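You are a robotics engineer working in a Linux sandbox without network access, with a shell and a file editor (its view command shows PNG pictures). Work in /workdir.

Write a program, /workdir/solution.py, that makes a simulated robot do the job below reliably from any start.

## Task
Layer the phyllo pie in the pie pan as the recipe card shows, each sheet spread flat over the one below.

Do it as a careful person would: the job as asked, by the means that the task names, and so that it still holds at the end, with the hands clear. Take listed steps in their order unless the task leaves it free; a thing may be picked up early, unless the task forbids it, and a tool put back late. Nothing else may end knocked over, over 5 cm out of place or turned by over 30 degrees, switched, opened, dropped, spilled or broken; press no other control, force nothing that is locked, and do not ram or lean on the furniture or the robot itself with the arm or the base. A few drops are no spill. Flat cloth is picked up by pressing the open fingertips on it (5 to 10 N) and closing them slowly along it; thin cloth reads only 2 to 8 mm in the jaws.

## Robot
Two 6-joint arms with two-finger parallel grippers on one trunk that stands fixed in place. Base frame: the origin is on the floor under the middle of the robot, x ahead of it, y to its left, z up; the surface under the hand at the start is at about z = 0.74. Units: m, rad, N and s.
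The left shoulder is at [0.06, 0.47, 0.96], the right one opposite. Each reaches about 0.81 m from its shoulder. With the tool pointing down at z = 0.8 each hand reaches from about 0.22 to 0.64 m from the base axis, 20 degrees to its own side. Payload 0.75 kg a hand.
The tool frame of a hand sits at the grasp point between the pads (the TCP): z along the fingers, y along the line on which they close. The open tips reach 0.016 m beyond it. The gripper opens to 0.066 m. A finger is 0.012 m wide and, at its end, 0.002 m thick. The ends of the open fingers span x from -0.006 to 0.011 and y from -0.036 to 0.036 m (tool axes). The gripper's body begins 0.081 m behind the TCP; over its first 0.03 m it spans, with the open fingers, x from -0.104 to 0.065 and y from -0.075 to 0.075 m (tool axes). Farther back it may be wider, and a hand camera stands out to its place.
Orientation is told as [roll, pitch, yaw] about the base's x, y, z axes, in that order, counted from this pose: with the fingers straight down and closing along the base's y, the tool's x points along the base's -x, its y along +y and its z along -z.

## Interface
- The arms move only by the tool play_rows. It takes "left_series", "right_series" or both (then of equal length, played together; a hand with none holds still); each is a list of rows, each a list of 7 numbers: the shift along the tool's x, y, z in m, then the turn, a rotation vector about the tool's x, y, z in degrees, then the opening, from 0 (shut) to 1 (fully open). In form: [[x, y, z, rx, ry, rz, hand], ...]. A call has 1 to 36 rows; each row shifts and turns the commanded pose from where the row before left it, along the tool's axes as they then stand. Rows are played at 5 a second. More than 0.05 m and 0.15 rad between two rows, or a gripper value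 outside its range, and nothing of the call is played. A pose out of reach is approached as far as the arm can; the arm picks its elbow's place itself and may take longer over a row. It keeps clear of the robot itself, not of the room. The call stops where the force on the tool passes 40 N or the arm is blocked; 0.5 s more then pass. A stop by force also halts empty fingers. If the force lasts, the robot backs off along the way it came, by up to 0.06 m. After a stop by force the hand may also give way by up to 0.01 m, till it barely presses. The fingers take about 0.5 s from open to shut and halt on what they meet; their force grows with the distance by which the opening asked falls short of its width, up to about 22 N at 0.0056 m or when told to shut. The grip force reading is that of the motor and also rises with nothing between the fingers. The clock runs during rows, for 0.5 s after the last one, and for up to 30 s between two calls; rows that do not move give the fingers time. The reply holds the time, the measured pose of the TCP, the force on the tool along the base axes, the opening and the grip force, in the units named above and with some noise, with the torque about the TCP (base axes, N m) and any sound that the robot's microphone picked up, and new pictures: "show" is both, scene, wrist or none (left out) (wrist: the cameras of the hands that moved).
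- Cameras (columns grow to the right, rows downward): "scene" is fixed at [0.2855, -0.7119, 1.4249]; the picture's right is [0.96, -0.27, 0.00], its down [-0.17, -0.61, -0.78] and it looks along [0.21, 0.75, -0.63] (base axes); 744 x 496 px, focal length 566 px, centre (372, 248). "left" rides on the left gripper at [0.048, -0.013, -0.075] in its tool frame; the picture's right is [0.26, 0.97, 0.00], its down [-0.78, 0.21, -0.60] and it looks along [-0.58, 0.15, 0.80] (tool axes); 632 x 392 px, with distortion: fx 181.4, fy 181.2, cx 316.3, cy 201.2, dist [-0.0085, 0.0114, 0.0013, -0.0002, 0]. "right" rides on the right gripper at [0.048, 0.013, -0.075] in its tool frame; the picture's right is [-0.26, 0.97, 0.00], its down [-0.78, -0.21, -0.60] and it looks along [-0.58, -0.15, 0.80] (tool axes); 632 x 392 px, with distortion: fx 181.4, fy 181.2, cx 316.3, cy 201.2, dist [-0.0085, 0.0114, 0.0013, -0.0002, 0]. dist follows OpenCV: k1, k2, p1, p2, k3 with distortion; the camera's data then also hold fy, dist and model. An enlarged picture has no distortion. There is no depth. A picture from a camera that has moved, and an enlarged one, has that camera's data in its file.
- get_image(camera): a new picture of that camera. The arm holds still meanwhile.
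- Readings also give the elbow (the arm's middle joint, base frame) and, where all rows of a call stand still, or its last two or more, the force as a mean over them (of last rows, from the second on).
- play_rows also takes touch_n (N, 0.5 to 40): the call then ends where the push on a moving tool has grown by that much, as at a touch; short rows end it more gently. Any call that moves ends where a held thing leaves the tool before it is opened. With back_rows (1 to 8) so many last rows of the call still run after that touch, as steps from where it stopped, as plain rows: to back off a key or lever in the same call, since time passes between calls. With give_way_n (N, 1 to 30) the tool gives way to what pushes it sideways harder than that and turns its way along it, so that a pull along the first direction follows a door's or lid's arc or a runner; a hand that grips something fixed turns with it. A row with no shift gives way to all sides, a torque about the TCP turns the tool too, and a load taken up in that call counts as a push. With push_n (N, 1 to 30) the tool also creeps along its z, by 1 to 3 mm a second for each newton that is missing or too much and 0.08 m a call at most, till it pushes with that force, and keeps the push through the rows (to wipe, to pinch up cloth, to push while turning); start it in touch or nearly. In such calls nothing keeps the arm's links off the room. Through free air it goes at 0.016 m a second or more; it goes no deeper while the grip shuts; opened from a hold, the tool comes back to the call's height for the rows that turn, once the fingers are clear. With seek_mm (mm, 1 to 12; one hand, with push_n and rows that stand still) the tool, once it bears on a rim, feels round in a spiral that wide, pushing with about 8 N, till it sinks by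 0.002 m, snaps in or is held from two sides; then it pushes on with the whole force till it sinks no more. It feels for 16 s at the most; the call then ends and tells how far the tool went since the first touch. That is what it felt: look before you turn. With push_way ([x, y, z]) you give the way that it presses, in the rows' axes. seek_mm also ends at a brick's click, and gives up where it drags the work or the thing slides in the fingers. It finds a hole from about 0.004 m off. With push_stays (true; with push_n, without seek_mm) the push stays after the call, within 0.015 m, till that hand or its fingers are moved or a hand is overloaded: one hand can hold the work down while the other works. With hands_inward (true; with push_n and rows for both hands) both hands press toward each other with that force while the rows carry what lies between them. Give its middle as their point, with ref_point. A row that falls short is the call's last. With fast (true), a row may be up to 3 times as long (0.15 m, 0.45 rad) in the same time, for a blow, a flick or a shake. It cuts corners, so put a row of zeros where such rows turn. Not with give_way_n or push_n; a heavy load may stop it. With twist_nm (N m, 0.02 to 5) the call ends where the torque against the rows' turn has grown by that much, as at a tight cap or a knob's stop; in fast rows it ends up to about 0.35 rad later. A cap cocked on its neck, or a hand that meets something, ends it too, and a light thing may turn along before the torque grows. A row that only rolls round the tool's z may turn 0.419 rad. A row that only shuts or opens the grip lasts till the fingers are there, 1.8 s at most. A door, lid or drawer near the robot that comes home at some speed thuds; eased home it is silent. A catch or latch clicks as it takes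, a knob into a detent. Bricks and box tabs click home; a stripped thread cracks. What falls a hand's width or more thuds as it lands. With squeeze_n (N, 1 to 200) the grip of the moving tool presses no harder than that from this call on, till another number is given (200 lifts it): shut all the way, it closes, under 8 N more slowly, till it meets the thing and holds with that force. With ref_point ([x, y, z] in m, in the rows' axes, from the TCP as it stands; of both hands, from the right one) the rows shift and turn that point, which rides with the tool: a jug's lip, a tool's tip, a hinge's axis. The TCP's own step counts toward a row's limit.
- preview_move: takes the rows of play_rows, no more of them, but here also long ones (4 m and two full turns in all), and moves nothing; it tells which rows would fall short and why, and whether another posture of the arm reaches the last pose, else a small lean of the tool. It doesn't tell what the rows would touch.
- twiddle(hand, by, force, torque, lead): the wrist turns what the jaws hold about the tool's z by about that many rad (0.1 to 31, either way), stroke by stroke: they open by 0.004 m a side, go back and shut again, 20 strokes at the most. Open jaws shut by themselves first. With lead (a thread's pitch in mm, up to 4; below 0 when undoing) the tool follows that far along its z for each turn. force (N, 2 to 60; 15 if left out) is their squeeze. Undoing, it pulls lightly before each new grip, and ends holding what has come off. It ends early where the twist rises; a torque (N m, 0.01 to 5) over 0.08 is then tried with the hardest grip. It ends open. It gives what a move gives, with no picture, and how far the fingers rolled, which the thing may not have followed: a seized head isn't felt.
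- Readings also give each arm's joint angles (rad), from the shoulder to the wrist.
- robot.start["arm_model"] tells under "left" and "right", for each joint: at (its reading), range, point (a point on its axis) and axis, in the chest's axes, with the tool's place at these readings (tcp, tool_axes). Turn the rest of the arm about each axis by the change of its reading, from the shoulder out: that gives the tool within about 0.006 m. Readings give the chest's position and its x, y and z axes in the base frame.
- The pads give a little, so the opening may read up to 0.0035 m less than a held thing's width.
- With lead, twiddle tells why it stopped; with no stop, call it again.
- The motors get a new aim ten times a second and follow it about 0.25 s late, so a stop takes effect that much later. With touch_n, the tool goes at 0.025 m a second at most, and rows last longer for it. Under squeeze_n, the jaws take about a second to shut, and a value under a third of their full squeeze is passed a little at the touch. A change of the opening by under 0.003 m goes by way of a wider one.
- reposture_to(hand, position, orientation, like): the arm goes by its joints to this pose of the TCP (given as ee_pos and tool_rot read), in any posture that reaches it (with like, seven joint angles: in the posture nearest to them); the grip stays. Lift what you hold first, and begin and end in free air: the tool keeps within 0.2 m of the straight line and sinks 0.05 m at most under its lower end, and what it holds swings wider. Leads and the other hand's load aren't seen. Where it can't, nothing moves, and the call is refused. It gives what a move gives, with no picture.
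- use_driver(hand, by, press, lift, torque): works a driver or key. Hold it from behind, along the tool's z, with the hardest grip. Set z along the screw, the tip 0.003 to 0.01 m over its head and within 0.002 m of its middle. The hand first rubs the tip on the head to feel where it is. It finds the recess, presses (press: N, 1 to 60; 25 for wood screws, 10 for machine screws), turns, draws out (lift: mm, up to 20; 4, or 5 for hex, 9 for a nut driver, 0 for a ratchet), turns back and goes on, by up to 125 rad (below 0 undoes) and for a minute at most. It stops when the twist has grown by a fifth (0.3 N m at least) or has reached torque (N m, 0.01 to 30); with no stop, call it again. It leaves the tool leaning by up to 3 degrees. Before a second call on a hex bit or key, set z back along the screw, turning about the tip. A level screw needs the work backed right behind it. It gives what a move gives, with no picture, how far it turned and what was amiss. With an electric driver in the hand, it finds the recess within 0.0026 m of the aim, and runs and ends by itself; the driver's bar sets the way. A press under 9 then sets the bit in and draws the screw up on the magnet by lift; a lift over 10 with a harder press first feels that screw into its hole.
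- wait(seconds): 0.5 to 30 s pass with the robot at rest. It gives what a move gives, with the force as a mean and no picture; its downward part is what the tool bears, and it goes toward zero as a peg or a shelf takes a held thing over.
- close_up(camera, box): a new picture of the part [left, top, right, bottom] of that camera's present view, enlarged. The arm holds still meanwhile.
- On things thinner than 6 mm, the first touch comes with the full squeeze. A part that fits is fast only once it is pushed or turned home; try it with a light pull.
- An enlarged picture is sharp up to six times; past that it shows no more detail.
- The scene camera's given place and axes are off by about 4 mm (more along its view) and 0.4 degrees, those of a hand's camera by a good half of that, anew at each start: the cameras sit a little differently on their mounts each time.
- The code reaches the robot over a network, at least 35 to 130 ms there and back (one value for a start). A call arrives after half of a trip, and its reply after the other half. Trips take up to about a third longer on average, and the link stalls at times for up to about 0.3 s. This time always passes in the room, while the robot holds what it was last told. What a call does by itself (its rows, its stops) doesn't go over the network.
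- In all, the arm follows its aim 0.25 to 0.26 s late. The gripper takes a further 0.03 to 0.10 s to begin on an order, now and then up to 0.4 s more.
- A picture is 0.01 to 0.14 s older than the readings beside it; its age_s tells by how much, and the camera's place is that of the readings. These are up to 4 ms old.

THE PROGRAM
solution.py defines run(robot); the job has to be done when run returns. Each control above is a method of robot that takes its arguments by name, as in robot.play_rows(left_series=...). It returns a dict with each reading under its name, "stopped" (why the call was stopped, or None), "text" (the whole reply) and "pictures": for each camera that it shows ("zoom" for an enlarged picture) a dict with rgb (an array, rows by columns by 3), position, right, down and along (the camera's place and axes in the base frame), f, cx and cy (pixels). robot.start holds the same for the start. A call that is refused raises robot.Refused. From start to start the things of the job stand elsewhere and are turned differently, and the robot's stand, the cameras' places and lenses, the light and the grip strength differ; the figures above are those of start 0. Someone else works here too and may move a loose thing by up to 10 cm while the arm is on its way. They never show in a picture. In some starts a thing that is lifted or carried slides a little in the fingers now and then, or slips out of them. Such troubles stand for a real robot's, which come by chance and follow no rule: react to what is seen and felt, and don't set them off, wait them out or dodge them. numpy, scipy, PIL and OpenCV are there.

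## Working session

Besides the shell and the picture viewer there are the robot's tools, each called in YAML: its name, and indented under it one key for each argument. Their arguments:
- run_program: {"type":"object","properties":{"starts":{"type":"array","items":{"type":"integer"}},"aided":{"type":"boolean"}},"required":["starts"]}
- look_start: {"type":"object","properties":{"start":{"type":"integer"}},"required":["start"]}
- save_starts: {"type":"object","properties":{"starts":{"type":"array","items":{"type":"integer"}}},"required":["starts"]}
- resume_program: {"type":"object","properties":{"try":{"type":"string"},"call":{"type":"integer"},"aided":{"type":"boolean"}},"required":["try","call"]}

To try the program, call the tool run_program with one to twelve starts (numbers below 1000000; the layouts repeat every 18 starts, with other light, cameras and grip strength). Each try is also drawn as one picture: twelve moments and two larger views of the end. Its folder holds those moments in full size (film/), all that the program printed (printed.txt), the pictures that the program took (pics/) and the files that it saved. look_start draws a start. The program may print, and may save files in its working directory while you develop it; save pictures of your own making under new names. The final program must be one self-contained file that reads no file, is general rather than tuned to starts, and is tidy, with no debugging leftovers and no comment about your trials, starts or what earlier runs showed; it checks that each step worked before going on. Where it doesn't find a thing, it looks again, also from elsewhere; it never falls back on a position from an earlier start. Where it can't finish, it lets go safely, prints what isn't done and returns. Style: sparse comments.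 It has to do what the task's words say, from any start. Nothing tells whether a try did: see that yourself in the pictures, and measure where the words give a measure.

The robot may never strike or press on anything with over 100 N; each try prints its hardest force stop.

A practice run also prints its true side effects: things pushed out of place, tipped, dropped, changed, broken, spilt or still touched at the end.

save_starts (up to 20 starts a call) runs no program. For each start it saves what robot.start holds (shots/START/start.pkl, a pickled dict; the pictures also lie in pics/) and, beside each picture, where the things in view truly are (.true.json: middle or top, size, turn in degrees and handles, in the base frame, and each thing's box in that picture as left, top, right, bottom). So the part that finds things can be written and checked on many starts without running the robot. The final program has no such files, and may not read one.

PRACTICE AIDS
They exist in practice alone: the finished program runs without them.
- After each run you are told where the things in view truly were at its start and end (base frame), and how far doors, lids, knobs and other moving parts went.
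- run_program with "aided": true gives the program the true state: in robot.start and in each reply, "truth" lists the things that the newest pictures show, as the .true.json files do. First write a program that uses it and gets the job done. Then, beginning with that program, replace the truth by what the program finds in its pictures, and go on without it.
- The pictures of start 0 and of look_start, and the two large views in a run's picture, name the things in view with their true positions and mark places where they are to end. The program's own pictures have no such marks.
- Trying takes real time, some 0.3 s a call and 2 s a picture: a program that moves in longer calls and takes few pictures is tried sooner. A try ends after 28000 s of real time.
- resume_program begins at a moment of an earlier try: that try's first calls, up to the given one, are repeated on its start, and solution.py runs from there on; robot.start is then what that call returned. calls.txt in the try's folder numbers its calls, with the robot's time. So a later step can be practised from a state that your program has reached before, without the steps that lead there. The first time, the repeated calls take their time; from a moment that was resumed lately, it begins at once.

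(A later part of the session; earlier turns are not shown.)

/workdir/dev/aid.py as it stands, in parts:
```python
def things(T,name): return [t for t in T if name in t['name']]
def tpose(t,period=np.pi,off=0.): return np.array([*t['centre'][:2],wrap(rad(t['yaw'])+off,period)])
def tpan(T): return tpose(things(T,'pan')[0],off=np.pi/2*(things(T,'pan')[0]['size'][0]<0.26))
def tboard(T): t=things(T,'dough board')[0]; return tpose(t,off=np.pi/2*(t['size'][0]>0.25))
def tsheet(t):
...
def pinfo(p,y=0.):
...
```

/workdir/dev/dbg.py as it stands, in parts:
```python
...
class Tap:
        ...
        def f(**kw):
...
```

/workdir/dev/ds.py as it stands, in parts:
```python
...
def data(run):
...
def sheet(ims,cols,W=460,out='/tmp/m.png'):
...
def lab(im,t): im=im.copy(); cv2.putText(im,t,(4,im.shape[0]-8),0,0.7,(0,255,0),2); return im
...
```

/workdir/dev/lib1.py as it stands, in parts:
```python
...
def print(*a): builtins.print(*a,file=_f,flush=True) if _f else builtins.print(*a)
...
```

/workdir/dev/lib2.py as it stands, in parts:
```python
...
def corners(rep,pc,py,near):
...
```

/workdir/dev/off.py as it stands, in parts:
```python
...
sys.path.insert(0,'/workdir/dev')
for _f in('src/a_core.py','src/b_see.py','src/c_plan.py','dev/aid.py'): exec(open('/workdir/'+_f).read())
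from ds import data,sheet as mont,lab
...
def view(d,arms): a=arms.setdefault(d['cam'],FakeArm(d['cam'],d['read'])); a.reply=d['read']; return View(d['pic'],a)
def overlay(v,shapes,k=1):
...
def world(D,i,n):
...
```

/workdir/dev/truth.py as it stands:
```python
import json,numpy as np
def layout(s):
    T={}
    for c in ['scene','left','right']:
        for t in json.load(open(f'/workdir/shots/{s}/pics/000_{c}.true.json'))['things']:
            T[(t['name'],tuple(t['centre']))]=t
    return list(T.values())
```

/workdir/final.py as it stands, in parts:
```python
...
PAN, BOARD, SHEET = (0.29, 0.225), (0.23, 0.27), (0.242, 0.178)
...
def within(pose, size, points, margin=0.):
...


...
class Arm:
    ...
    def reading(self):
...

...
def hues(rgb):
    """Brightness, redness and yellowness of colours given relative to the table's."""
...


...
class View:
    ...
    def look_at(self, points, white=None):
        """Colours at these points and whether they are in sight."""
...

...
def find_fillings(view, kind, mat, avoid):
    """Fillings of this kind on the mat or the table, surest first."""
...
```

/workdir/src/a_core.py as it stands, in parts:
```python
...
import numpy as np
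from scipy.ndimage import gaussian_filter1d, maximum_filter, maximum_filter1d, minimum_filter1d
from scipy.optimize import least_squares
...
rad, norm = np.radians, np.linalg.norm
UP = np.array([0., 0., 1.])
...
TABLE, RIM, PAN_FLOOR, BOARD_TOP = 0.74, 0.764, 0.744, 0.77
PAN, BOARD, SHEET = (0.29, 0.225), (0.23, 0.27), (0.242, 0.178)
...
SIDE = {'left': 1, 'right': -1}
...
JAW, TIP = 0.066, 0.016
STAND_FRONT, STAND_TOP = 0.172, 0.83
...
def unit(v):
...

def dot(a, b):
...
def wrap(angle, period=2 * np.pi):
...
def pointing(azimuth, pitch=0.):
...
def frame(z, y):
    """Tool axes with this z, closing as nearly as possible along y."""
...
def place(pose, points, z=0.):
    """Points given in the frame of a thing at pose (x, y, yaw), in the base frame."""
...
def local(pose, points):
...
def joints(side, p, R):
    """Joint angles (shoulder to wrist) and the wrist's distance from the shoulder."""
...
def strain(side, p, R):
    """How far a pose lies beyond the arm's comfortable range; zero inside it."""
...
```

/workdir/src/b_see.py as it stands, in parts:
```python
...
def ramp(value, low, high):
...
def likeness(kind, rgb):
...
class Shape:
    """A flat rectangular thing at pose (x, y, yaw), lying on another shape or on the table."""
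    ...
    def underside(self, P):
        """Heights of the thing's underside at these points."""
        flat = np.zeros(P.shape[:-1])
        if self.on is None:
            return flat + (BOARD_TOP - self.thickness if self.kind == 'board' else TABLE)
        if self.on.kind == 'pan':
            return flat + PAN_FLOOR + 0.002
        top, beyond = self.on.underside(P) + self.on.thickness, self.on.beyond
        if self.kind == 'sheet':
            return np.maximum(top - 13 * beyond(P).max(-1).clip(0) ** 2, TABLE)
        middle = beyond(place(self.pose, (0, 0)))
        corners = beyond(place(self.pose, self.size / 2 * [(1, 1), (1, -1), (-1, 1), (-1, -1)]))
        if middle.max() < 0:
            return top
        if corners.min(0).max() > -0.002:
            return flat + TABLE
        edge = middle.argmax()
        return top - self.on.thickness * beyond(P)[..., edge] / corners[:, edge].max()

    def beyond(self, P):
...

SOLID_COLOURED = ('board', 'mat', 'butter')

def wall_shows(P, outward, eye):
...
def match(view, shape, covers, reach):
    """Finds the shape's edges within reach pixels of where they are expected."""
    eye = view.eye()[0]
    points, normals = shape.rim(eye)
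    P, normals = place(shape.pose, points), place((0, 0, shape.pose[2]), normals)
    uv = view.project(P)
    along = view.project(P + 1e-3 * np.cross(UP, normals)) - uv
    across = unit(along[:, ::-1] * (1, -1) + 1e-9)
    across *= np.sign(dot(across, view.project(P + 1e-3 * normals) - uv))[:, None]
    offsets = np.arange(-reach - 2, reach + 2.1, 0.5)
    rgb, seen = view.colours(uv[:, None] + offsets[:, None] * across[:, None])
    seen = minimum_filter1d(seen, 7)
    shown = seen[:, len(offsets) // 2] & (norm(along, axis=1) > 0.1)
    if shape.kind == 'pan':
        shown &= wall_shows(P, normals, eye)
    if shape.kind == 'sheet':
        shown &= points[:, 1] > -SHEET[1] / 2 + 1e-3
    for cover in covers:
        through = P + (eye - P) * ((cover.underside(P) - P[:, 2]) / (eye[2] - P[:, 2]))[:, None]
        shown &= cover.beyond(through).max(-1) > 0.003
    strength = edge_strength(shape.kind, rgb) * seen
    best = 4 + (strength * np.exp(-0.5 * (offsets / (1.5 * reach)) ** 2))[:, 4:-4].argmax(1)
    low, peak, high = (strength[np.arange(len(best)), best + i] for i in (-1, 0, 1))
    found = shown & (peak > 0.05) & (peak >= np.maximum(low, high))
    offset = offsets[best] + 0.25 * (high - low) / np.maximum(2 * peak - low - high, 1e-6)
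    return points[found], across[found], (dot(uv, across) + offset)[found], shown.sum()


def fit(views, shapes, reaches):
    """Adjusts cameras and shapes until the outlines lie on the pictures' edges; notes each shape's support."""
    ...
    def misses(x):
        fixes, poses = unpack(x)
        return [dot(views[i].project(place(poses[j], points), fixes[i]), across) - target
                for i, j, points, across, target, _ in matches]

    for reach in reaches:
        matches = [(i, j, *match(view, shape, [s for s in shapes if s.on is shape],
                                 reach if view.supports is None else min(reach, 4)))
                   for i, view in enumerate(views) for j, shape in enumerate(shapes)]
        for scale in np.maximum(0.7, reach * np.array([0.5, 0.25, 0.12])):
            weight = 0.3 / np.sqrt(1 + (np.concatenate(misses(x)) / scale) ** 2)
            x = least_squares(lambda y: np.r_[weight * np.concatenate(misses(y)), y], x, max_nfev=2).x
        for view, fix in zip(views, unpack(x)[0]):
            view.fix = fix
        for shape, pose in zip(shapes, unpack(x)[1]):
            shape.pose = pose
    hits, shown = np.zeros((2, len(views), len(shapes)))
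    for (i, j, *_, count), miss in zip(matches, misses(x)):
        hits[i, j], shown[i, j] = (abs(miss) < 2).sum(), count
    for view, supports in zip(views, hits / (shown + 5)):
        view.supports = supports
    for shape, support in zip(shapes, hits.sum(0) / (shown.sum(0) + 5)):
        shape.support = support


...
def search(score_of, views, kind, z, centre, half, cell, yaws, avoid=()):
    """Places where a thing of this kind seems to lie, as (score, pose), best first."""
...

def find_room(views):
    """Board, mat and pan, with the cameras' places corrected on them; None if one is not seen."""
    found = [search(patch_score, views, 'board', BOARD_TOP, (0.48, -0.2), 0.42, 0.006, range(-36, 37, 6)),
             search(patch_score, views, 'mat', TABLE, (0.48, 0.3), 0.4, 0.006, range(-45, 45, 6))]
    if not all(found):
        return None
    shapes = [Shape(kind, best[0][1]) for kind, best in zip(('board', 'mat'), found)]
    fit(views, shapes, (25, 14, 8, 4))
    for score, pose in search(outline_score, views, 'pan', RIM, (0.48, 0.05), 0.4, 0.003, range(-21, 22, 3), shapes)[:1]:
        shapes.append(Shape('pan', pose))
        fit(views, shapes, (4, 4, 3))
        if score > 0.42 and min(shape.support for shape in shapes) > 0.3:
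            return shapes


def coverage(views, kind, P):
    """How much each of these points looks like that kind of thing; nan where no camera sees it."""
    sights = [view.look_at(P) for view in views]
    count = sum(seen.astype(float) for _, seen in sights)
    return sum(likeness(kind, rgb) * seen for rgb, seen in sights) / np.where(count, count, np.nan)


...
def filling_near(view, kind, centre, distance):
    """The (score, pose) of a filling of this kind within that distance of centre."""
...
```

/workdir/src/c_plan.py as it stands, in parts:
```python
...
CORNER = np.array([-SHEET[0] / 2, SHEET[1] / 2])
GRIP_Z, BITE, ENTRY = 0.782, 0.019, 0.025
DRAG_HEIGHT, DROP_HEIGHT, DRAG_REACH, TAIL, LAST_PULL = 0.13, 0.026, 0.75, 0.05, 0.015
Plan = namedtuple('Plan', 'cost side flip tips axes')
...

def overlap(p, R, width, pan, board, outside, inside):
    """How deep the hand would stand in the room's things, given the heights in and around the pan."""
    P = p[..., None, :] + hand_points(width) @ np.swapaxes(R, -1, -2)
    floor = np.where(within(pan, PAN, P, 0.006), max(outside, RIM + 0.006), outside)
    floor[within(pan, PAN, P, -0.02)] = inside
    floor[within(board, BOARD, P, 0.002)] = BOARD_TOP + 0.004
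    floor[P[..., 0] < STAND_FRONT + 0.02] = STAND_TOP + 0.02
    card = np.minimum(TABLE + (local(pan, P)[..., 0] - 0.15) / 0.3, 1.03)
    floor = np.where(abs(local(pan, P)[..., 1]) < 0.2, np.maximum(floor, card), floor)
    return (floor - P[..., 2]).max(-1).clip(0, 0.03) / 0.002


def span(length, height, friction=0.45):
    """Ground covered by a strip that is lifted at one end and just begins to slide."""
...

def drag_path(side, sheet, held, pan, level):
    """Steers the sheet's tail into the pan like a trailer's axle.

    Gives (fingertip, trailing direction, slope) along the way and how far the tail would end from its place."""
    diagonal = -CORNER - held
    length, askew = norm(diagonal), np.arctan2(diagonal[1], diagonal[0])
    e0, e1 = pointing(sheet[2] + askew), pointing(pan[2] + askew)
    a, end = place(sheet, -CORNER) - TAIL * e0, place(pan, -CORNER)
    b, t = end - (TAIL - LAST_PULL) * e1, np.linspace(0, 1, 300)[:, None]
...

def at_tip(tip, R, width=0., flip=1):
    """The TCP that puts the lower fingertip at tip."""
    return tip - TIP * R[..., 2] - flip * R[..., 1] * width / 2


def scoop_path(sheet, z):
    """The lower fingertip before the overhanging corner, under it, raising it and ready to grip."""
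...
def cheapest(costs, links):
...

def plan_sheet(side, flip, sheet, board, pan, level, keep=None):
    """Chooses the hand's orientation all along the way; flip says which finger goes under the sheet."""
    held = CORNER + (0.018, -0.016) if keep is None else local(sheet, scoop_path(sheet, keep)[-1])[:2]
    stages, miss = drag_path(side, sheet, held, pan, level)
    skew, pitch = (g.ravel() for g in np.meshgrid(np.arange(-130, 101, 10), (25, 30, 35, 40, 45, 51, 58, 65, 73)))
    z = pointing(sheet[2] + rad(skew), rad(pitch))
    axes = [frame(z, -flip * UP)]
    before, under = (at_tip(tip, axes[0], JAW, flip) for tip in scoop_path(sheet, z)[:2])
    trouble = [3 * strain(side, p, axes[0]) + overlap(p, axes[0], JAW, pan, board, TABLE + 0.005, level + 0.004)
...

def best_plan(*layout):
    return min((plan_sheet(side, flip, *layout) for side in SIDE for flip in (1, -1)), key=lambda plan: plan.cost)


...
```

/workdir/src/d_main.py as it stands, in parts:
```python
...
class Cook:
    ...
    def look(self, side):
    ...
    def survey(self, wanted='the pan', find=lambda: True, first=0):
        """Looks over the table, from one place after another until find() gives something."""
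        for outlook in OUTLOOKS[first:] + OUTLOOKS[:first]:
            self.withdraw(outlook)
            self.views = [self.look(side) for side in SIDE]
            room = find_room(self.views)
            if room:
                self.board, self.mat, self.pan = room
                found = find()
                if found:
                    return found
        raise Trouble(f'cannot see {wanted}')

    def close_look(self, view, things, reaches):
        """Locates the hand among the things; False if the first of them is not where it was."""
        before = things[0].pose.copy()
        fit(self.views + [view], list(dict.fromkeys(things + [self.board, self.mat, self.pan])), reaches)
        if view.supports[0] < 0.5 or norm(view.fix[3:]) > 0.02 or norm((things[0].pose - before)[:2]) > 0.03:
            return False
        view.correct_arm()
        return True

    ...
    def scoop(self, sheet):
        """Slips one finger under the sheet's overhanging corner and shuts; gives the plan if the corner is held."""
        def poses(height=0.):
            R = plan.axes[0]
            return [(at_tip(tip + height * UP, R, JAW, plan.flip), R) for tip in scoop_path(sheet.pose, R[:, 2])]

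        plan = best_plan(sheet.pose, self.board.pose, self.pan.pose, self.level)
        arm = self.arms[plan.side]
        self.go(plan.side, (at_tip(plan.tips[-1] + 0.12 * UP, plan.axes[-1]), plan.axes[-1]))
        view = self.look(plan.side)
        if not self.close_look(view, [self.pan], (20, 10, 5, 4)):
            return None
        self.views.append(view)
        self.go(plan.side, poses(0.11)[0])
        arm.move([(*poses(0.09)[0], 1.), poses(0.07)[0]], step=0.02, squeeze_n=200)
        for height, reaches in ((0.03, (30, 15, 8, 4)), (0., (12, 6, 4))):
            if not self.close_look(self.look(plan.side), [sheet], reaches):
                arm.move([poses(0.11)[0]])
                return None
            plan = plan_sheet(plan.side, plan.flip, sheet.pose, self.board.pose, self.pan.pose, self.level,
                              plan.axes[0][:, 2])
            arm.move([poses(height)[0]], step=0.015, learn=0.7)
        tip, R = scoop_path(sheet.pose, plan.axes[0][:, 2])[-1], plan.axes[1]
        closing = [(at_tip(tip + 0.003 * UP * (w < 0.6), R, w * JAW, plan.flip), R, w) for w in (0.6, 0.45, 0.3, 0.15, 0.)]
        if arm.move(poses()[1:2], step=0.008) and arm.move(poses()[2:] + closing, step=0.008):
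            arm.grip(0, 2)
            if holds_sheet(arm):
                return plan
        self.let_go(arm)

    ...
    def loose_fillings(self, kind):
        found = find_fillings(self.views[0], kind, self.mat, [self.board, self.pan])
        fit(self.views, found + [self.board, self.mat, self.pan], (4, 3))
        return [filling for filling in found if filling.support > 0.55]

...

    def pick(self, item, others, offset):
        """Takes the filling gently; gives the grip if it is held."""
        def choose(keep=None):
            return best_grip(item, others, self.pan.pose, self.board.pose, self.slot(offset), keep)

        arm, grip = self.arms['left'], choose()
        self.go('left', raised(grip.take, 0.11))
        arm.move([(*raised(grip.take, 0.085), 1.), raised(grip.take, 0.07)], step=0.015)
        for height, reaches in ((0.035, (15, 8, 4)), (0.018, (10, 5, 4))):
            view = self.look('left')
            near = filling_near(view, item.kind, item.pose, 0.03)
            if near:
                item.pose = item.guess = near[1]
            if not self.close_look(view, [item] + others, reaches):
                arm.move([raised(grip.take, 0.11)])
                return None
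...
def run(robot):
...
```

```bash
cd /workdir && cat dev/t10.py && cp src/c_plan.py dev/c_plan_024.py && python - <<'E'
s=open('src/c_plan.py').read()
a=s.index('def drag_path'); b=s.index('def at_tip')
s=s[:a]+'''def drag_path(sheet, held, pan, level):
    """The (fingertip, sheet's yaw, slope) along the way: over the rim corner first, then down along the diagonal."""
    length = norm(CORNER + held)
    start, end = place(sheet, -CORNER, BOARD_TOP), place(pan, -CORNER, level)
    crossing, ahead = place(pan, -CORNER + VIA, RIM), end + LAST_PULL * pointing(pan[2] + ASKEW)
    keys = [(*start, sheet[2], GRIP_Z - BOARD_TOP),
            (*(start + 0.2 * (crossing - start)), pan[2] + SWEEP, 0.9 * DRAG_HEIGHT),
            (*crossing, pan[2] + SWEEP, DRAG_HEIGHT),
            (*(ahead + OVERSHOOT * pointing(pan[2] + np.pi / 2)), pan[2], DRAG_HEIGHT),
            (*(end - 0.003 * pointing(pan[2] + ASKEW)), pan[2], DROP_HEIGHT)]
    stages = [(place(sheet, held, GRIP_Z), sheet[2], rad(35))]
    for *tail, yaw, height in PchipInterpolator((0, 3, 6, 9, 13), keys)(np.arange(1, 14)):
        tip = tail - span(length, height) * pointing(yaw + ASKEW) + height * UP
        stages.append((tip, yaw, rad(np.interp(height, (DROP_HEIGHT, 0.13), (33, 55)))))
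    return stages


'''+s[b:]
a=s.index('def plan_sheet'); b=s.index('def best_plan')
s=s[:a]+'''def heading(z, normal):
    """Where a hand pointing along z would point if the sheet in its fingers were bent back flat."""
    flat = z - (z[..., 2] + dot(z, normal))[..., None] / (1 + normal[..., 2:]) * (normal + UP)
    return np.arctan2(flat[..., 1], flat[..., 0])


def plan_sheet(side, flip, sheet, board, pan, level, keep=None):
    """Chooses the hand's orientation all along the way; flip says which finger goes under the sheet.

    The sheet turns with the hand, so the hand has to lay it down at the angle at which it took it."""
    held = CORNER + (0.018, -0.016) if keep is None else local(sheet, scoop_path(sheet, keep)[-1])[:2]
    stages = drag_path(sheet, held, pan, level)
    skew, pitch = (g.ravel() for g in np.meshgrid(np.arange(-130, 101, 8), (25, 30, 35, 40, 45, 51, 58, 65, 73)))
    z = pointing(sheet[2] + rad(skew), rad(pitch))
    axes = [frame(z, -flip * UP)]
    before, under = (at_tip(tip, axes[0], JAW, flip) for tip in scoop_path(sheet, z)[:2])
    trouble = [3 * strain(side, p, axes[0]) + overlap(p, axes[0], JAW, pan, board, TABLE + 0.005, level + 0.004)
               for p in (before, under)]
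    costs = [10 * np.maximum(*trouble) + ((pitch - 38) / 10) ** 2 + ((skew + 30) / 30) ** 2
             + 1e3 * ((skew > 15) | (skew < -100) | (pitch > 60))]
    if keep is not None:
        costs[0] += 2e3 * (1 - z @ keep)
    wrists, angles = [joints(side, under, axes[0])[0][:, 3:]], []
    weights = np.r_[5, np.full(len(stages) - 3, 1), 2, 4]
    for i, (tip, yaw, slope) in enumerate(stages):
        normal = pointing(yaw + ASKEW, slope - np.pi / 2)
        last, R = i == len(stages) - 1, frame(z, -flip * normal)
        width = 0.04 if i == 0 else 0.02 * last
        p = at_tip(tip, R, width, flip)
        trouble = strain(side, p, R) + overlap(p, R, width, pan, board, RIM + 0.004, level + 0.004)
        if last:
            trouble += overlap(p + retreat(R), R, width, pan, board, TABLE, TABLE, 0.008)
        costs.append(10 * trouble + weights[i] * (np.arcsin(np.clip(z @ normal, -1, 1)) / 0.5) ** 2)
        angles.append(heading(z, -flip * R[..., 1]) - yaw)
        wrists.append(joints(side, p, R)[0][:, 3:])
        axes.append(R)
    links = [2 * ((a[:, None] - b) ** 2).sum(-1) + 20 * (1 - z @ z.T) for a, b in zip(wrists, wrists[1:])]
    slack = rad(np.r_[2, np.full(len(stages) - 5, 12), 10, 7, 4, 2])
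    cost, picks = min(cheapest(costs[:1] + [c + (wrap(a - angle) / s) ** 2 for c, a, s in zip(costs[1:], angles, slack)],
                               links) for angle in rad(np.arange(-80, 41, 5)))
    return Plan(cost, side, flip, [stage[0] for stage in stages], [R[k] for R, k in zip(axes, picks)])


def retreat(R):
    """The step that draws the fingers out from under a laid corner."""
    return 0.012 * UP - 0.035 * unit(R[..., 2] * (1, 1, 0))


'''+s[b:]
s=s.replace("DRAG_HEIGHT, DROP_HEIGHT, DRAG_REACH, TAIL, LAST_PULL = 0.13, 0.026, 0.75, 0.05, 0.015","ASKEW = -np.arctan2(SHEET[1], SHEET[0])\nDRAG_HEIGHT, DROP_HEIGHT, LAST_PULL, OVERSHOOT = 0.12, 0.026, 0.05, 0.02\nVIA, SWEEP = (0.03, -0.1), rad(-22)")
s=s.replace("def overlap(p, R, width, pan, board, outside, inside):","def overlap(p, R, width, pan, board, outside, inside, room=0.02):").replace("STAND_FRONT + 0.02] = STAND_TOP + 0.02","STAND_FRONT + room] = STAND_TOP + 0.035")
open('src/c_plan.py','w').write(s)
s=open('src/a_core.py').read()
s=s.replace("from scipy.ndimage","from scipy.interpolate import PchipInterpolator\nfrom scipy.ndimage")
open('src/a_core.py','w').write(s)
E
cat > dev/t10.py <<'E'
exec(open('/workdir/dev/off.py').read())
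import multiprocessing as mp
def tw(P,st): a=np.degrees([heading(R[:,2],-P.flip*R[:,1])-s[1] for R,s in zip(P.axes[1:],st)]); return a[0],wrap(a-a[0],360)
def one(n):
    T=layout(n); pan,board=tpan(T),tboard(T); out=[]
    S=sorted([tsheet(t) for t in things(T,'sheet')],key=lambda s:-local(board,place(s,(0,0)))[1]); 
    for i in (0,2):
        s=np.r_[place(board,(-0.019,0.035-0.035*i))[:2],board[2]]; lv=PAN_FLOOR+0.012*i; t=time.time()
        PP=sorted((plan_sheet(a,f,s,board,pan,lv) for a in SIDE for f in(1,-1)),key=lambda p:p.cost); st=drag_path(s,CORNER+(0.018,-0.016),pan,lv); P=PP[0]; a0,a=tw(P,st)
        out.append('%2d/%d %s a%4.0f mid %3.0f..%2.0f end %s | %s%+d %3.0f'%(n,i,pinfo(P,s[2]),a0,a.min(),a.max(),a[-3:].round().astype(int),PP[1].side[0],PP[1].flip,PP[1].cost))
    return '\n'.join(out)+' %.1fs'%(time.time()-t)
if __name__=='__main__':
    with mp.Pool(2) as p:
        for x in p.imap(one,range(18)): print(x)
E
OMP_NUM_THREADS=1 python dev/t10.py
```

```text
import sys,time
sys.path.insert(0,'/workdir/dev')
for f in('src/a_core.py','src/c_plan.py','dev/aid.py'): exec(open('/workdir/'+f).read())
from truth import layout
from multiprocessing import Pool
def one(n):
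    T=layout(n); S=sorted(things(T,'sheet'),key=lambda t:-local(tboard(T),np.array(t['centre']))[1]); out=[]
    for i in (0,1,2):
        sh=tsheet(S[i]); out.append(pinfo(best_plan(sh,tboard(T),tpan(T),0.744+0.005*i),sh[2]))
    c=place(tsheet(S[0]),CORNER)
    return '%2d (%.2f,%.2f,%3d) '%(n,c[0],c[1],np.degrees(sh[2]))+' | '.join(out)
with Pool(2) as p: print('\n'.join(p.map(one,list(map(int,sys.argv[1:])) or range(18))))
 0/0 r+1 c  7 s14,45 g6,45 e22,40 a  -4 mid  -5.. 1 end [-3 -2 -1] | r-1   7
 0/2 r+1 c  4 s-10,40 g-2,40 e14,35 a  -9 mid  -3.. 4 end [ 1 -3 -2] | r-1   8 1.4s
 1/0 l+1 c 17 s-34,58 g-58,51 e-50,51 a -52 mid  -1.. 5 end [0 0 0] | r+1  36
 1/2 l+1 c  7 s-74,40 g-82,35 e-74,30 a -74 mid  -5.. 2 end [ 1  0 -2] | r+1  53 1.4s
 2/0 r+1 c  5 s6,35 g6,30 e30,40 a  -0 mid  -3.. 2 end [-1  0  0] | r-1   5
 2/2 r+1 c  3 s-18,35 g-18,35 e6,40 a -21 mid  -2.. 8 end [1 1 2] | r-1   4 1.2s
 3/0 r+1 c  7 s-10,40 g-10,40 e-26,40 a -15 mid  -1.. 7 end [ 3 -1 -1] | r-1   7
 3/2 r+1 c  8 s-18,40 g-10,45 e-26,35 a -16 mid  -1.. 8 end [-1  0  1] | r-1   9 1.3s
 4/0 l+1 c 12 s-66,51 g-74,45 e-82,40 a -65 mid  -1.. 7 end [ 2  1 -1] | r+1  28
 4/2 l+1 c 10 s-66,40 g-74,40 e-82,40 a -66 mid   0.. 8 end [3 2 0] | r+1  24 1.2s
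 5/0 r+1 c 26 s-82,58 g-2,73 e-18,40 a -21 mid  -2.. 6 end [-1  0  1] | l+1  80
 5/2 r+1 c 34 s-82,58 g-10,73 e-26,35 a -24 mid  -4.. 7 end [-3 -2 -2] | r-1 141 1.2s
 6/0 r+1 c 17 s14,35 g6,30 e54,65 a  -0 mid  -2.. 3 end [-1 -1  3] | l-1  28
 6/2 l+1 c 13 s-50,40 g-66,30 e-42,40 a -62 mid  -0.. 4 end [3 2 1] | l-1  14 1.2s
 7/0 r+1 c 20 s-58,45 g-10,45 e-10,65 a -16 mid  -0..11 end [1 0 2] | l+1  41
 7/2 r+1 c 14 s-2,51 g-2,45 e-10,58 a -10 mid  -1.. 6 end [ 0  0 -1] | r-1  34 1.5s
 8/0 r+1 c  4 s-18,35 g-10,35 e-10,40 a -15 mid  -2.. 6 end [ 2 -2 -1] | r-1   4
 8/2 r+1 c  4 s-18,40 g-10,40 e-10,35 a -15 mid  -2.. 7 end [-2 -1  0] | r-1   4 1.3s
 9/0 l-1 c  8 s-2,51 g-10,45 e6,45 a -16 mid  -0.. 5 end [1 1 3] | r+1   9
 9/2 l+1 c  7 s-66,40 g-74,40 e-58,35 a -66 mid  -2.. 4 end [3 2 1] | r+1   9 1.6s
10/0 l-1 c  5 s-2,35 g6,30 e22,40 a  -0 mid  -1.. 5 end [0 1 1] | l+1  12
10/2 l+1 c  6 s-58,35 g-58,35 e-50,45 a -54 mid  -2.. 5 end [ 0 -1 -2] | l-1   8 1.5s
11/0 r+1 c  8 s-2,35 g-2,30 e-10,40 a  -7 mid   0..10 end [1 2 2] | r-1   8
11/2 r+1 c 11 s-10,40 g-2,40 e-10,35 a  -9 mid   0..11 end [3 4 6] | r-1  11 1.7s
12/0 l-1 c 22 s6,51 g-34,51 e-18,73 a -35 mid  -4.. 5 end [1 1 0] | r+1  39
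12/2 l+1 c  7 s-66,40 g-82,30 e-66,25 a -75 mid  -3.. 5 end [2 1 0] | l-1  17 1.7s
13/0 l-1 c 13 s-18,58 g-10,40 e-26,51 a -15 mid  -1.. 6 end [0 1 1] | l+1  16
13/2 l+1 c 13 s-66,45 g-74,45 e-90,30 a -65 mid  -3..11 end [3 1 0] | l-1  33 1.6s
14/0 l-1 c  8 s-18,51 g-10,40 e-10,45 a -15 mid  -2.. 4 end [-1  0  1] | l+1  10
14/2 l+1 c  9 s-50,40 g-50,45 e-50,40 a -47 mid   0.. 7 end [2 1 1] | l-1  17 1.5s
15/0 l+1 c 16 s-82,51 g-82,45 e-98,45 a -71 mid   0.. 5 end [2 0 0] | r+1  56
15/2 r+1 c 43 s-66,51 g14,45 e6,45 a   2 mid   0..10 end [4 5 8] | r-1 155 1.6s
16/0 l+1 c  9 s-82,40 g-82,35 e-82,40 a -74 mid  -1.. 3 end [ 1 -1 -1] | r+1  29
16/2 l+1 c  9 s-66,45 g-66,40 e-66,45 a -60 mid  -1.. 3 end [ 0 -1 -1] | r+1  24 1.6s
17/0 r+1 c  5 s-34,45 g-34,40 e-34,51 a -34 mid  -2.. 4 end [0 0 0] | r-1  17
17/2 r+1 c  5 s-42,45 g-34,40 e-34,51 a -34 mid  -2.. 4 end [0 0 0] | r-1  23 1.6s
```

```bash
cd /workdir; for s in 39 41 44; do echo == $s; grep 'look\|MSG' runs/024_start$s/log.txt | cut -c1-140 | head -6; done; cat > /tmp/t.py <<'E'
exec(open('/workdir/dev/off.py').read())
ims=[]
for s in (39,41):
    D=data('024_start%d'%s)
    idx=[i for i,d in enumerate(D) if 'close' in d['tag'] and 'survey' in D[i-1]['tag']]
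    print([(t['name'],t['centre'],t['tilt'],t['yaw']) for t in D[idx[2]-2]['truth'] if 'butter' in t['name'] or 'filling' in t['name']])
    for j in (idx[2]-2,idx[2],idx[3]): ims.append(lab(D[j]['pic']['rgb'],'%d %s %s'%(s,D[j]['tag'],D[j]['cam'])))
D=data('024_start44')
for d in [d for d in D if d['cam']=='left'][-4:-1]: ims.append(lab(d['pic']['rgb'],'44 '+d['tag']))
print([(t['name'],t['centre'],t['tilt'],t['yaw']) for t in d['truth'] if 'butter' in t['name'] or 'filling' in t['name'] or 'pan' in t['name']])
mont(ims,3,600)
E
python /tmp/t.py
```

```text
== 39
   look b BAD sup 0.44 err 9,-2,-6 pan 0,-2,-1 tw [-1.5 -0.5 -1.2] sh [1 3 1]
   look b BAD sup 0.36 err 23,7,-3 pan 4,1,-0 tw [-0.6 -1.9 -0.5] sh [0 2 3]
   look b BAD sup 0.40 err 24,6,2 pan 10,-4,-1 tw [-1.7 -3.8 -2. ] sh [1 2 2]
   look b BAD sup 0.38 err -5,1,5 pan 64,4,0 tw [ 0.5 -5.4  0. ] sh [3 3 0]
   look b BAD sup 0.43 err 13,-3,-4 pan 6,-4,-1 tw [ 0.4 -2.5 -1.2] sh [1 2 1]
   look b BAD sup 0.44 err 14,2,-0 pan 4,-1,-1 tw [ 0.6 -2.1 -0.5] sh [1 2 3]
== 41
   look b OK sup 0.51 err 0,0,-7 pan -5,-5,-2 tw [ 2.6 -1.2  1.1] sh [ 4 -1  1]
   look b BAD sup 0.44 err 11,8,-9 pan 7,-10,-3 tw [ 2.8 -0.3  0.7] sh [ 0  0 -3]
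   look b BAD sup 0.18 err 34,-13,3 pan 10,-11,-3 tw [ 2.2 -1.   1.2] sh [-1  0  0]
   look b BAD sup 0.22 err 33,-12,4 pan 9,-11,-3 tw [ 2.3 -1.1  1.1] sh [-1  0  0]
   look b BAD sup 0.18 err 35,-12,2 pan 10,-11,-3 tw [ 2.2 -0.9  1.2] sh [-1  0  0]
   look b BAD sup 0.29 err 11,8,-8 pan 7,-8,-3 tw [ 2.7 -0.3  0.7] sh [ 0 -1 -2]
== 44
[('butter pat', [0.624, 0.325, 0.753], 0, 116.0), ('butter pat', [0.457, -0.038, 0.749], 0, 90.0)]
[('butter pat', [0.414, -0.048, 0.749], 0, -85.0), ('butter pat', [0.582, 0.34, 0.753], 0, -33.0)]
[('butter pat', [0.357, 0.186, 0.749], 12, -54.0), ('butter pat', [0.457, -0.032, 0.749], 0, -18.0), ('pie pan', [0.506, -0.039, 0.752], 0, -92.0)]
```

View /tmp/m.png

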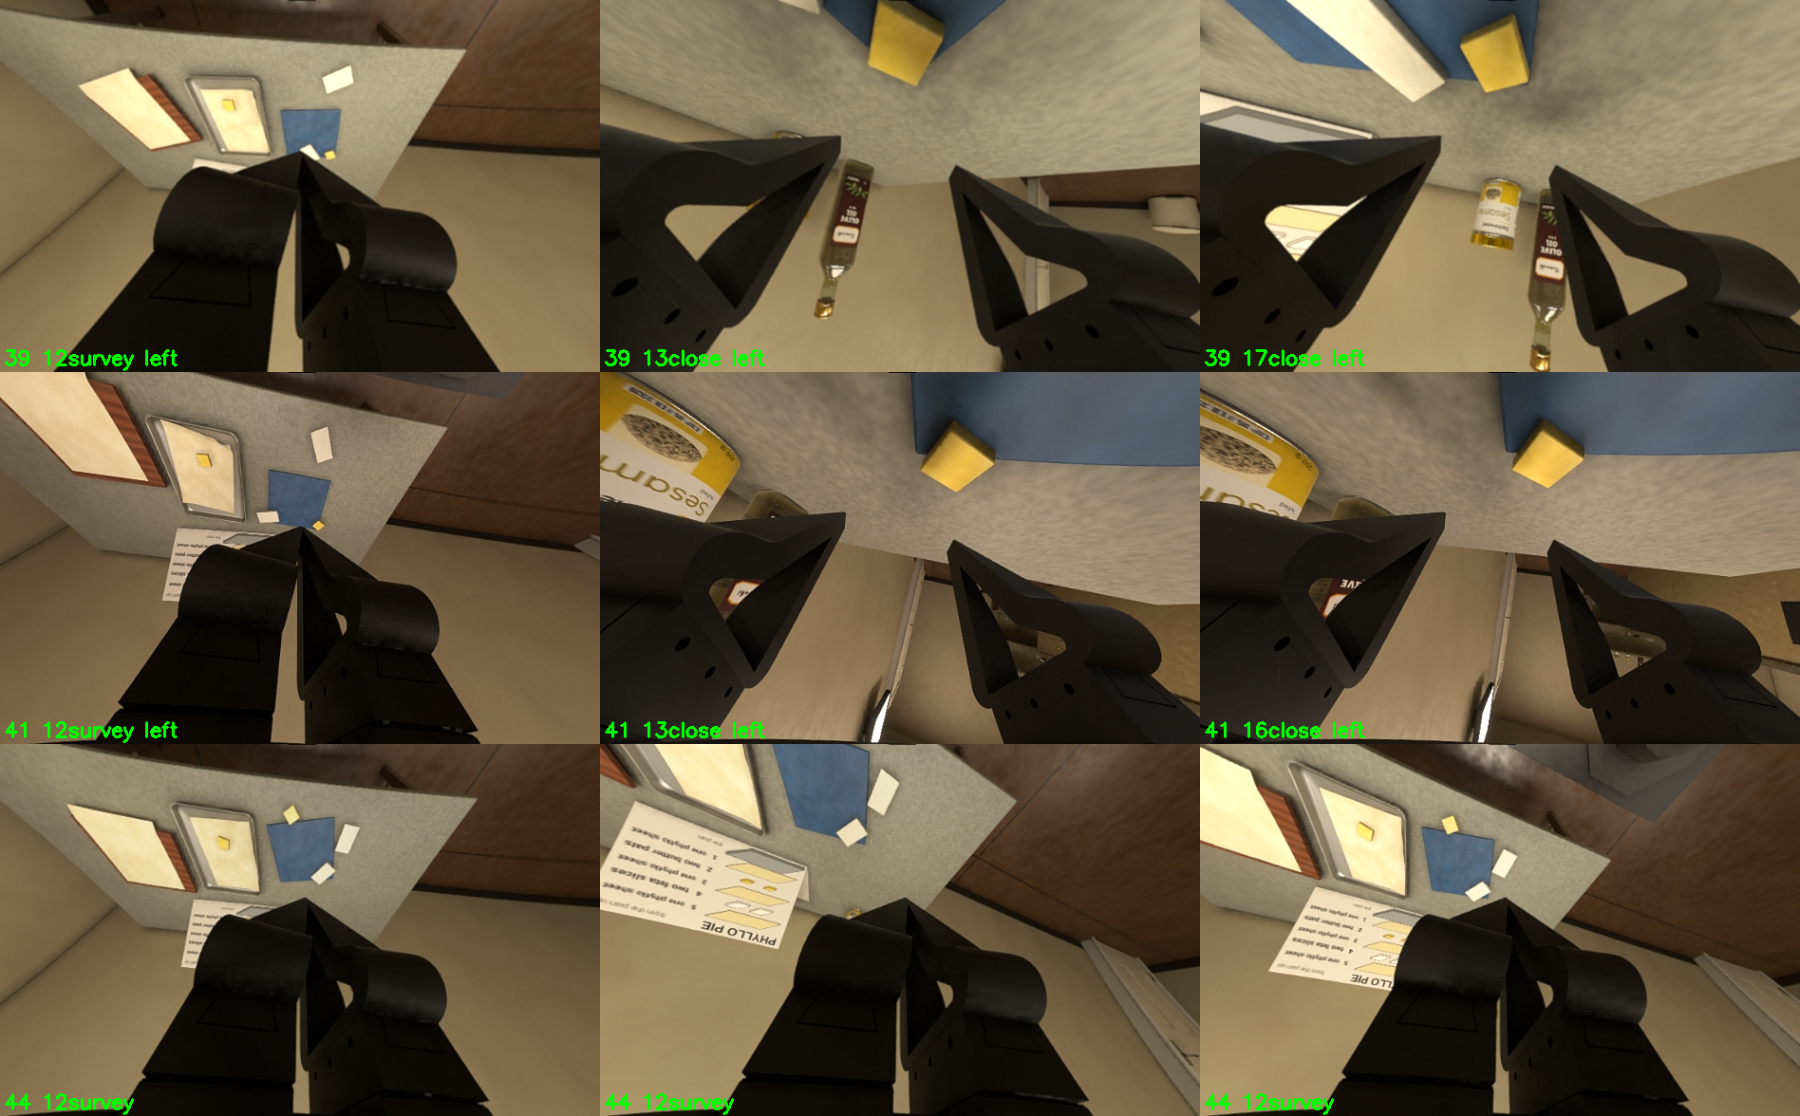

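```bash
cd /workdir && cat dev/s1.py && python - <<'E'
s=open('src/b_see.py').read()
s=s.replace("""        shown &= wall_shows(P, normals, eye)
    if shape.kind == 'sheet':""","""        dough = likeness('sheet', rgb[:, len(offsets) // 2 - 4:len(offsets) // 2 + 1]).mean(1)
        shown &= wall_shows(P, normals, eye) & (dough < 0.4)
    if shape.kind == 'sheet':""")
s=s.replace("""    return points[found], across[found], (dot(uv, across) + offset)[found], shown.sum()""",
"""    tolerance = np.maximum(2, 0.002 * view.focal[0] / norm(P - eye, axis=1))
    return points[found], across[found], (dot(uv, across) + offset)[found], tolerance[found], shown.sum()""")
s=s.replace("for i, j, points, across, target, _ in matches]","for i, j, points, across, target, *_ in matches]")
s=s.replace("""                   for i, view in enumerate(views) for j, shape in enumerate(shapes)]""","""                   for i, view in enumerate(views) for j, shape in enumerate(shapes)
                   if view is views[-1] or shape.kind not in FILLINGS]""")
s=s.replace("""    for (i, j, *_, count), miss in zip(matches, misses(x)):
        hits[i, j], shown[i, j] = (abs(miss) < 2).sum(), count""","""    for (i, j, *_, tolerance, count), miss in zip(matches, misses(x)):
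        hits[i, j], shown[i, j] = (abs(miss) < tolerance).sum(), count""")
s=s.replace("SOLID_COLOURED = ('board', 'mat', 'butter')","SOLID_COLOURED, FILLINGS = ('board', 'mat', 'butter'), ('butter', 'feta')")
s=s.replace("""        if middle.max() < 0:
            return top
        if corners.min(0).max() > -0.002:
            return flat + TABLE
        edge = middle.argmax()
        return top - self.on.thickness * beyond(P)[..., edge] / corners[:, edge].max()""","""        if corners.min(0).max() > -0.002:
            return flat + TABLE
        edge, tipped = middle.argmax(), ramp(middle.max(), -0.002, 0.004)
        return top - tipped * self.on.thickness * beyond(P)[..., edge] / max(corners[:, edge].max(), 0.01)""")
a=s.index('def find_room'); b=s.index('def coverage')
s=s[:a]+'''def find_room(views, before=None):
    """Board, mat and pan, with the cameras' places corrected on them; None if one is not seen.

    The pan is first sought where it stood before, as dough may hide much of it."""
    found = [search(patch_score, views, 'board', BOARD_TOP, (0.48, -0.2), 0.42, 0.006, range(-36, 37, 6)),
             search(patch_score, views, 'mat', TABLE, (0.48, 0.3), 0.4, 0.006, range(-45, 45, 6))]
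    if not all(found):
        return None
    board, mat = (Shape(kind, best[0][1]) for kind, best in zip(('board', 'mat'), found))
    fit(views, [board, mat], (25, 14, 8, 4))

    def pan_poses():
        if before:
            old_board, _, old_pan = (shape.pose for shape in before)
            yield (*place(board.pose, local(old_board, old_pan))[:2], old_pan[2] + board.pose[2] - old_board[2])
        pans = search(outline_score, views, 'pan', RIM, (0.48, 0.05), 0.4, 0.003, range(-21, 22, 3), [board, mat])
        yield from (pose for score, pose in pans[:1] if score > 0.42)

    for pose in pan_poses():
        shapes = [board, mat, Shape('pan', pose)]
        fit(views, shapes, (5, 4, 3))
        if shapes[2].support > 0.45 and min(board.support, mat.support) > 0.3:
            return shapes


'''+s[b:]
open('src/b_see.py','w').write(s)
E
cat > dev/s2.py <<'E'
exec(open('/workdir/dev/off.py').read())
import multiprocessing as mp,glob
exec(open('/workdir/src/d_main.py').read())
def near(T,x):
    c=[t for t in things(T,{'mat':'filling board','board':'dough board'}.get(x.kind,x.kind)) if 'centre' in t]
    return min(c,key=lambda t:norm(np.array(t['centre'][:2])-x.pose[:2])) if c else None
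def terr(x,T):
    t=near(T,x)
    if t is None: return '?'
    b=tsheet(t) if x.kind=='sheet' else tpose(t,off=np.pi/2); a=x.pose
    return '%d,%d,%.0f'%(round((a[0]-b[0])*1e3),round((a[1]-b[1])*1e3),np.degrees(wrap(a[2]-b[2],np.pi/2)))
def one(run):
    D=data(run); n=int(run.split('start')[1]); arms={}; c=Cook.__new__(Cook); room=None; out=[]; i=0; cur=None; sup=[]; moved=[]
    while i<len(D):
        d=D[i]
        if 'survey' in d['tag']:
            T=world(D,i,n)
            for a in arms.values(): a.shift=np.zeros(3)
            c.views=[view(D[i],arms),view(D[i+1],arms)]; i+=2; r=find_room(c.views,room); first=True
            if r is None: out.append('%s NO ROOM'%d['tag']); continue
            c.board,c.mat,c.pan=room=r; sup.append(c.pan.support); e=norm(c.pan.pose[:2]-tpan(T)[:2])
            if e>0.022: out.append('%s pan %s sup %.2f'%(d['tag'],terr(c.pan,T),c.pan.support))
            F={k:c.loose_fillings(k) for k in FILLINGS}
            for k in FILLINGS:
                tr=[t for t in things(D[i-2]['truth'],k) if 'centre' in t and not within(tpan(T),PAN,np.array(t['centre']))]
                miss=[t for t in tr if not any(norm(f.pose[:2]-t['centre'][:2])<0.04 for f in F[k])]; ghost=[f for f in F[k] if not any(norm(f.pose[:2]-t['centre'][:2])<0.04 for t in things(T,k) if 'centre' in t)]
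                if miss and 'm' in MODE: out.append('%s miss %s %s'%(d['tag'],k,[t['centre'][:2] for t in miss]))
                if ghost: out.append('%s GHOST %s %s'%(d['tag'],k,[(f.pose*1e3,f.support) for f in ghost]))
            continue
        i+=1
        if 'close' not in d['tag'] or room is None: continue
        v=view(d,arms); p,R=v.arm.reading(); T=d['truth']+[t for t in T if t['name'] not in {x['name'] for x in d['truth']}]
        if v.arm.width<0.01:
            ok=c.close_look(v,[c.pan],(20,10,5,4),0.25); c.views.append(v); moved.append('p%.2f%s'%(v.supports[0],'' if ok else '!')); v.arm.shift=np.zeros(3)
        elif abs(R[2,1])<0.4 and p[1]>c.pan.pose[1]+0.08:
            items=sum(F.values(),[])
            if not items: continue
            item=min(items,key=lambda f:norm(f.pose[:2]-p[:2]))
            if norm(item.pose[:2]-p[:2])>0.05: continue
            ok=c.spot(v,item,[f for f in items if f is not item],(15,8,4) if first else (10,5,4)); first=False
            t=near(T,item); rel=(item.pose[:2]-t['centre'][:2])*1e3
            moved.append('%s%.2f%s'%(item.kind[0],v.supports[0],'' if ok else '!')+('(%s t%d)'%(terr(item,T),t['tilt']) if v.supports[0]<0.7 or norm(rel)>12 else ''))
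    return '== %s pan sup %.2f..%.2f\n  '%(run,min(sup),max(sup))+' '.join(moved)+''.join('\n    '+x for x in out)
MODE=sys.argv[1]
if __name__=='__main__':
    runs=[r.split('/')[-1] for a in sys.argv[2:] for r in sorted(glob.glob('/workdir/runs/'+a+'*'))]
    with mp.Pool(2) as p:
        for x in p.imap(one,runs): print(x,flush=True)
E
python - <<'E'
s=open('/workdir/src/d_main.py').read()
s=s.replace("room = find_room(self.views)","room = find_room(self.views, self.pan and (self.board, self.mat, self.pan))")
s=s.replace("def close_look(self, view, things, reaches):","def close_look(self, view, things, reaches, support=0.5):").replace("view.supports[0] < 0.5 or","view.supports[0] < support or")
s=s.replace("[self.pan], (20, 10, 5, 4)):","[self.pan], (20, 10, 5, 4), 0.25):")
s=s.replace("fit(self.views, found + [self.board","fit(self.views[::-1], found + [self.board")
s=s.replace("""            view = self.look('left')
            near = filling_near(view, item.kind, item.pose, 0.03)
            if near:
                item.pose = item.guess = near[1]
            if not self.close_look(view, [item] + others, reaches):""","""            if not self.spot(self.look('left'), item, others, reaches):""")
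s=s.replace("""    def pick(self""",'''    def spot(self, view, item, others, reaches):
        """Finds the filling again from close by; False if it is gone."""
        near = filling_near(view, item.kind, item.pose, 0.045)
        if near:
            item.pose = item.guess = near[1]
        return self.close_look(view, [item] + others, reaches, 0.4)

    def pick(self''')
open('/workdir/src/d_main.py','w').write(s)
E
time OMP_NUM_THREADS=1 timeout 560 python dev/s2.py m 024_start39 024_start41 024_start44 024_start38
```

```text
exec(open('/workdir/dev/off.py').read())
from multiprocessing import Pool
def terr(x,T):
    c=[t for t in things(T,x.kind) if 'centre' in t]
    if not c: return '?'
    t=min(c,key=lambda t:norm(np.array(t['centre'][:2])-x.pose[:2]))
    if x.kind=='sheet': return perr(x.pose,tsheet(t))
    return perr(x.pose,tpose(t,off=np.pi/2),np.pi/2 if x.kind=='butter' else np.pi)
def one(run):
    n=int(run.split('start')[1]); D=data(run); arms={}; out=[]; cl=[]
    for i,d in enumerate(D):
      tag=d['tag']
      if 'survey' in tag and d['cam']=='left' and D[i+1]['cam']=='right':
        V=[view(x,arms) for x in D[i:i+2]]
        if not re.match(sys.argv[1],tag): continue
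        T=world(D,i,n); room=find_room(V)
        if not room: out.append('%d %s NO ROOM'%(n,tag)); continue
        board,mat,pan=room; sc=search(outline_score,V,'pan',RIM,(0.48,0.05),0.4,0.003,range(-21,22,3),room[:2])
        F=sum([find_fillings(V[0],k,mat,[board,pan]) for k in('butter','feta')],[]); fit(V,room+F,(4,3))
        out.append(' '.join([str(n),tag[:2],'p',perr(pan.pose,tpan(T)),*['%.2f'%x[0] for x in sc[:2]],'|',*[x.kind[0]+'%.2f/%.1f '%(x.score,x.support)+terr(x,T) for x in F]]))
      elif 'close' in tag and d['cam']=='left' and d['read']['left_ee_pos'][1]>0.1 and d['read']['left_width']>0.06 and len(cl)<10:
        T=world(D,i,n); v=view(d,arms); p=v.pivot
        t=min(things(T,'butter')+things(T,'feta'),key=lambda t:norm(t['centre']-p)); k=t['name'].split()[0]; tp=tpose(t,off=np.pi/2)
        if norm(t['centre']-p)<0.12: f=filling_near(v,k,tp,0.03); cl.append(k[0]+('%.2f '%f[0]+perr(f[1],tp,np.pi/2) if f else '-'))
    return '\n'.join(out+['   '+' '.join(cl)])
with Pool(2) as p: print('\n'.join(p.map(one,sys.argv[2:])))
== 024_start39 pan sup 0.72..0.95
  p0.59 b0.82 b0.84 b0.78 b0.44(23,2,-3 t0) b0.78 b0.69(8,-4,-1 t0) b0.73 b0.49(23,1,-4 t0) b0.85 b0.22!(-5,-8,19 t0) b0.69(7,-4,-1 t0) b0.80 b0.40(24,2,-3 t0)
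    16survey miss feta [[0.625, 0.245]]
    20survey miss butter [[0.624, 0.325]]
    20survey miss feta [[0.625, 0.245]]
    24survey miss butter [[0.624, 0.325]]
    24survey miss feta [[0.625, 0.245]]
    24survey miss butter [[0.624, 0.325]]
    24survey miss feta [[0.625, 0.245]]
    28survey miss butter [[0.624, 0.325]]
    28survey miss feta [[0.625, 0.245]]
    31survey miss feta [[0.625, 0.245]]
== 024_start41 pan sup 0.76..0.85
  p0.87 b0.60(-1,0,-8 t0) b0.76 b0.40(10,10,-11 t0) b0.44(8,6,-9 t0) b0.36!(9,7,-6 t0) b0.33!(8,7,-6 t0) b0.31!(7,1,-11 t0) b0.29!(7,4,-12 t0)
== 024_start44 pan sup 0.71..0.92
  p0.90 b0.80 b0.89
    01survey miss butter [[0.358, 0.191]]
    07survey miss butter [[0.358, 0.191]]
    08survey miss butter [[0.358, 0.191]]
    12survey miss butter [[0.357, 0.186]]
    12survey miss butter [[0.357, 0.186]]
    12survey miss butter [[0.357, 0.186]]
    12survey miss butter [[0.357, 0.186]]
== 024_start38 pan sup 0.76..0.81
  p0.70 b0.84 b0.78 b0.76 b0.71 p0.67 f0.91 f0.81 f0.79 f0.62(-6,3,-0 t7) p0.31 p0.45 p0.48 p0.31 p0.40
real	0m48.344s
user	1m16.539s
sys	0m0.297s
```

```bash
cd /workdir && cat > /tmp/t.py <<'E'
import sys; sys.argv=['x','m']
exec(open('/workdir/dev/s2.py').read().split("MODE=")[0])
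np.set_printoptions(precision=2)
ims=[]
for s,which in ((39,(3,)),(41,(2,3))):
    D=data('024_start%d'%s); arms={}
    idx=[i for i,d in enumerate(D) if 'close' in d['tag'] and 'survey' in D[i-1]['tag']]
    for w in which:
        i=idx[w]; c=Cook.__new__(Cook); c.views=[view(D[i-2],arms),view(D[i-1],arms)]; c.board,c.mat,c.pan=find_room(c.views); T=world(D,i,s)
        item=c.loose_fillings('butter')[0]; v=view(D[i],arms); print(s,'survey',terr(item,T),'mat',terr(c.mat,T))
        print('near',filling_near(v,'butter',item.pose,0.045)); a=overlay(v,[item,c.mat],2)
        c.spot(v,item,[],(15,8,4)); tm=tpose(things(T,'filling board')[0]); print(terr(item,T),'mat',terr(c.mat,T),v.supports,'beyond',c.mat.beyond(place(item.pose,(0,0)))*1e3,'true',(abs(local(tm,np.array(near(T,item)['centre']))[:2])-0.1)*1e3,v.fix*[57,57,57,1e3,1e3,1e3])
        ims+=[a[:360,400:1100],overlay(v,[item,c.mat],2)[:360,400:1100]]
D=data('024_start44'); arms={}; V=[view(x,arms) for x in D if 'survey' in x['tag']][:2]; b,m,p=find_room(V)
rgb,_=V[0].look_at(np.array([[[0.358,0.191,0.754]]])); print(rgb,hues(rgb),V[0].arm.white)
F=find_fillings(V[0],'butter',m,[b,p]); print([(f.pose,f.score) for f in F]); print(search(patch_score,V[:1],'butter',TABLE+0.013,(0.48,0.3),0.42,0.004,(0,45,90,135),[b,p]))
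mont(ims,2,700)
E
python /tmp/t.py
```

```text
39 survey 23,0,-32 mat 19,0,-2
near (0.8609775900840759, array([0.62, 0.32, 0.42]))
-1,-7,-2 mat 21,-2,-2 [0.89 0.   0.18 0.  ] beyond [-46.93 -22.02] true [-21.51 -21.86] [-1.84 -0.28 -0.19 -0.05  0.83  2.22]
41 survey 27,-7,2 mat 22,-7,-1
near (0.5655764937400818, array([0.59, 0.35, 0.84]))
5,4,-4 mat 20,-3,-1 [0.27 0.   0.07 0.  ] beyond [-46.85   5.44] true [ -1.78 -30.7 ] [-0.83  0.03 -0.12 -0.04 -1.47 -1.92]
41 survey 28,-8,2 mat 23,-7,-2
near (0.5065815448760986, array([0.59, 0.36, 0.94]))
7,7,-8 mat 22,-4,-1 [0.4  0.   0.03 0.  ] beyond [-48.2   10.48] true [ -1.78 -30.7 ] [-1.19 -0.15  0.31 -0.03 -0.97 -2.91]
[[[1.57 1.62 1.29]]] (array([[1.62]], dtype=float32), array([[-0.03]], dtype=float32), array([[0.23]], dtype=float32)) [162.6  150.91 124.64]
[(array([0.41, 0.13, 0.  ]), 0.6799429059028625)]
[(0.7198574781417847, array([0.41, 0.13, 0.  ]))]
```

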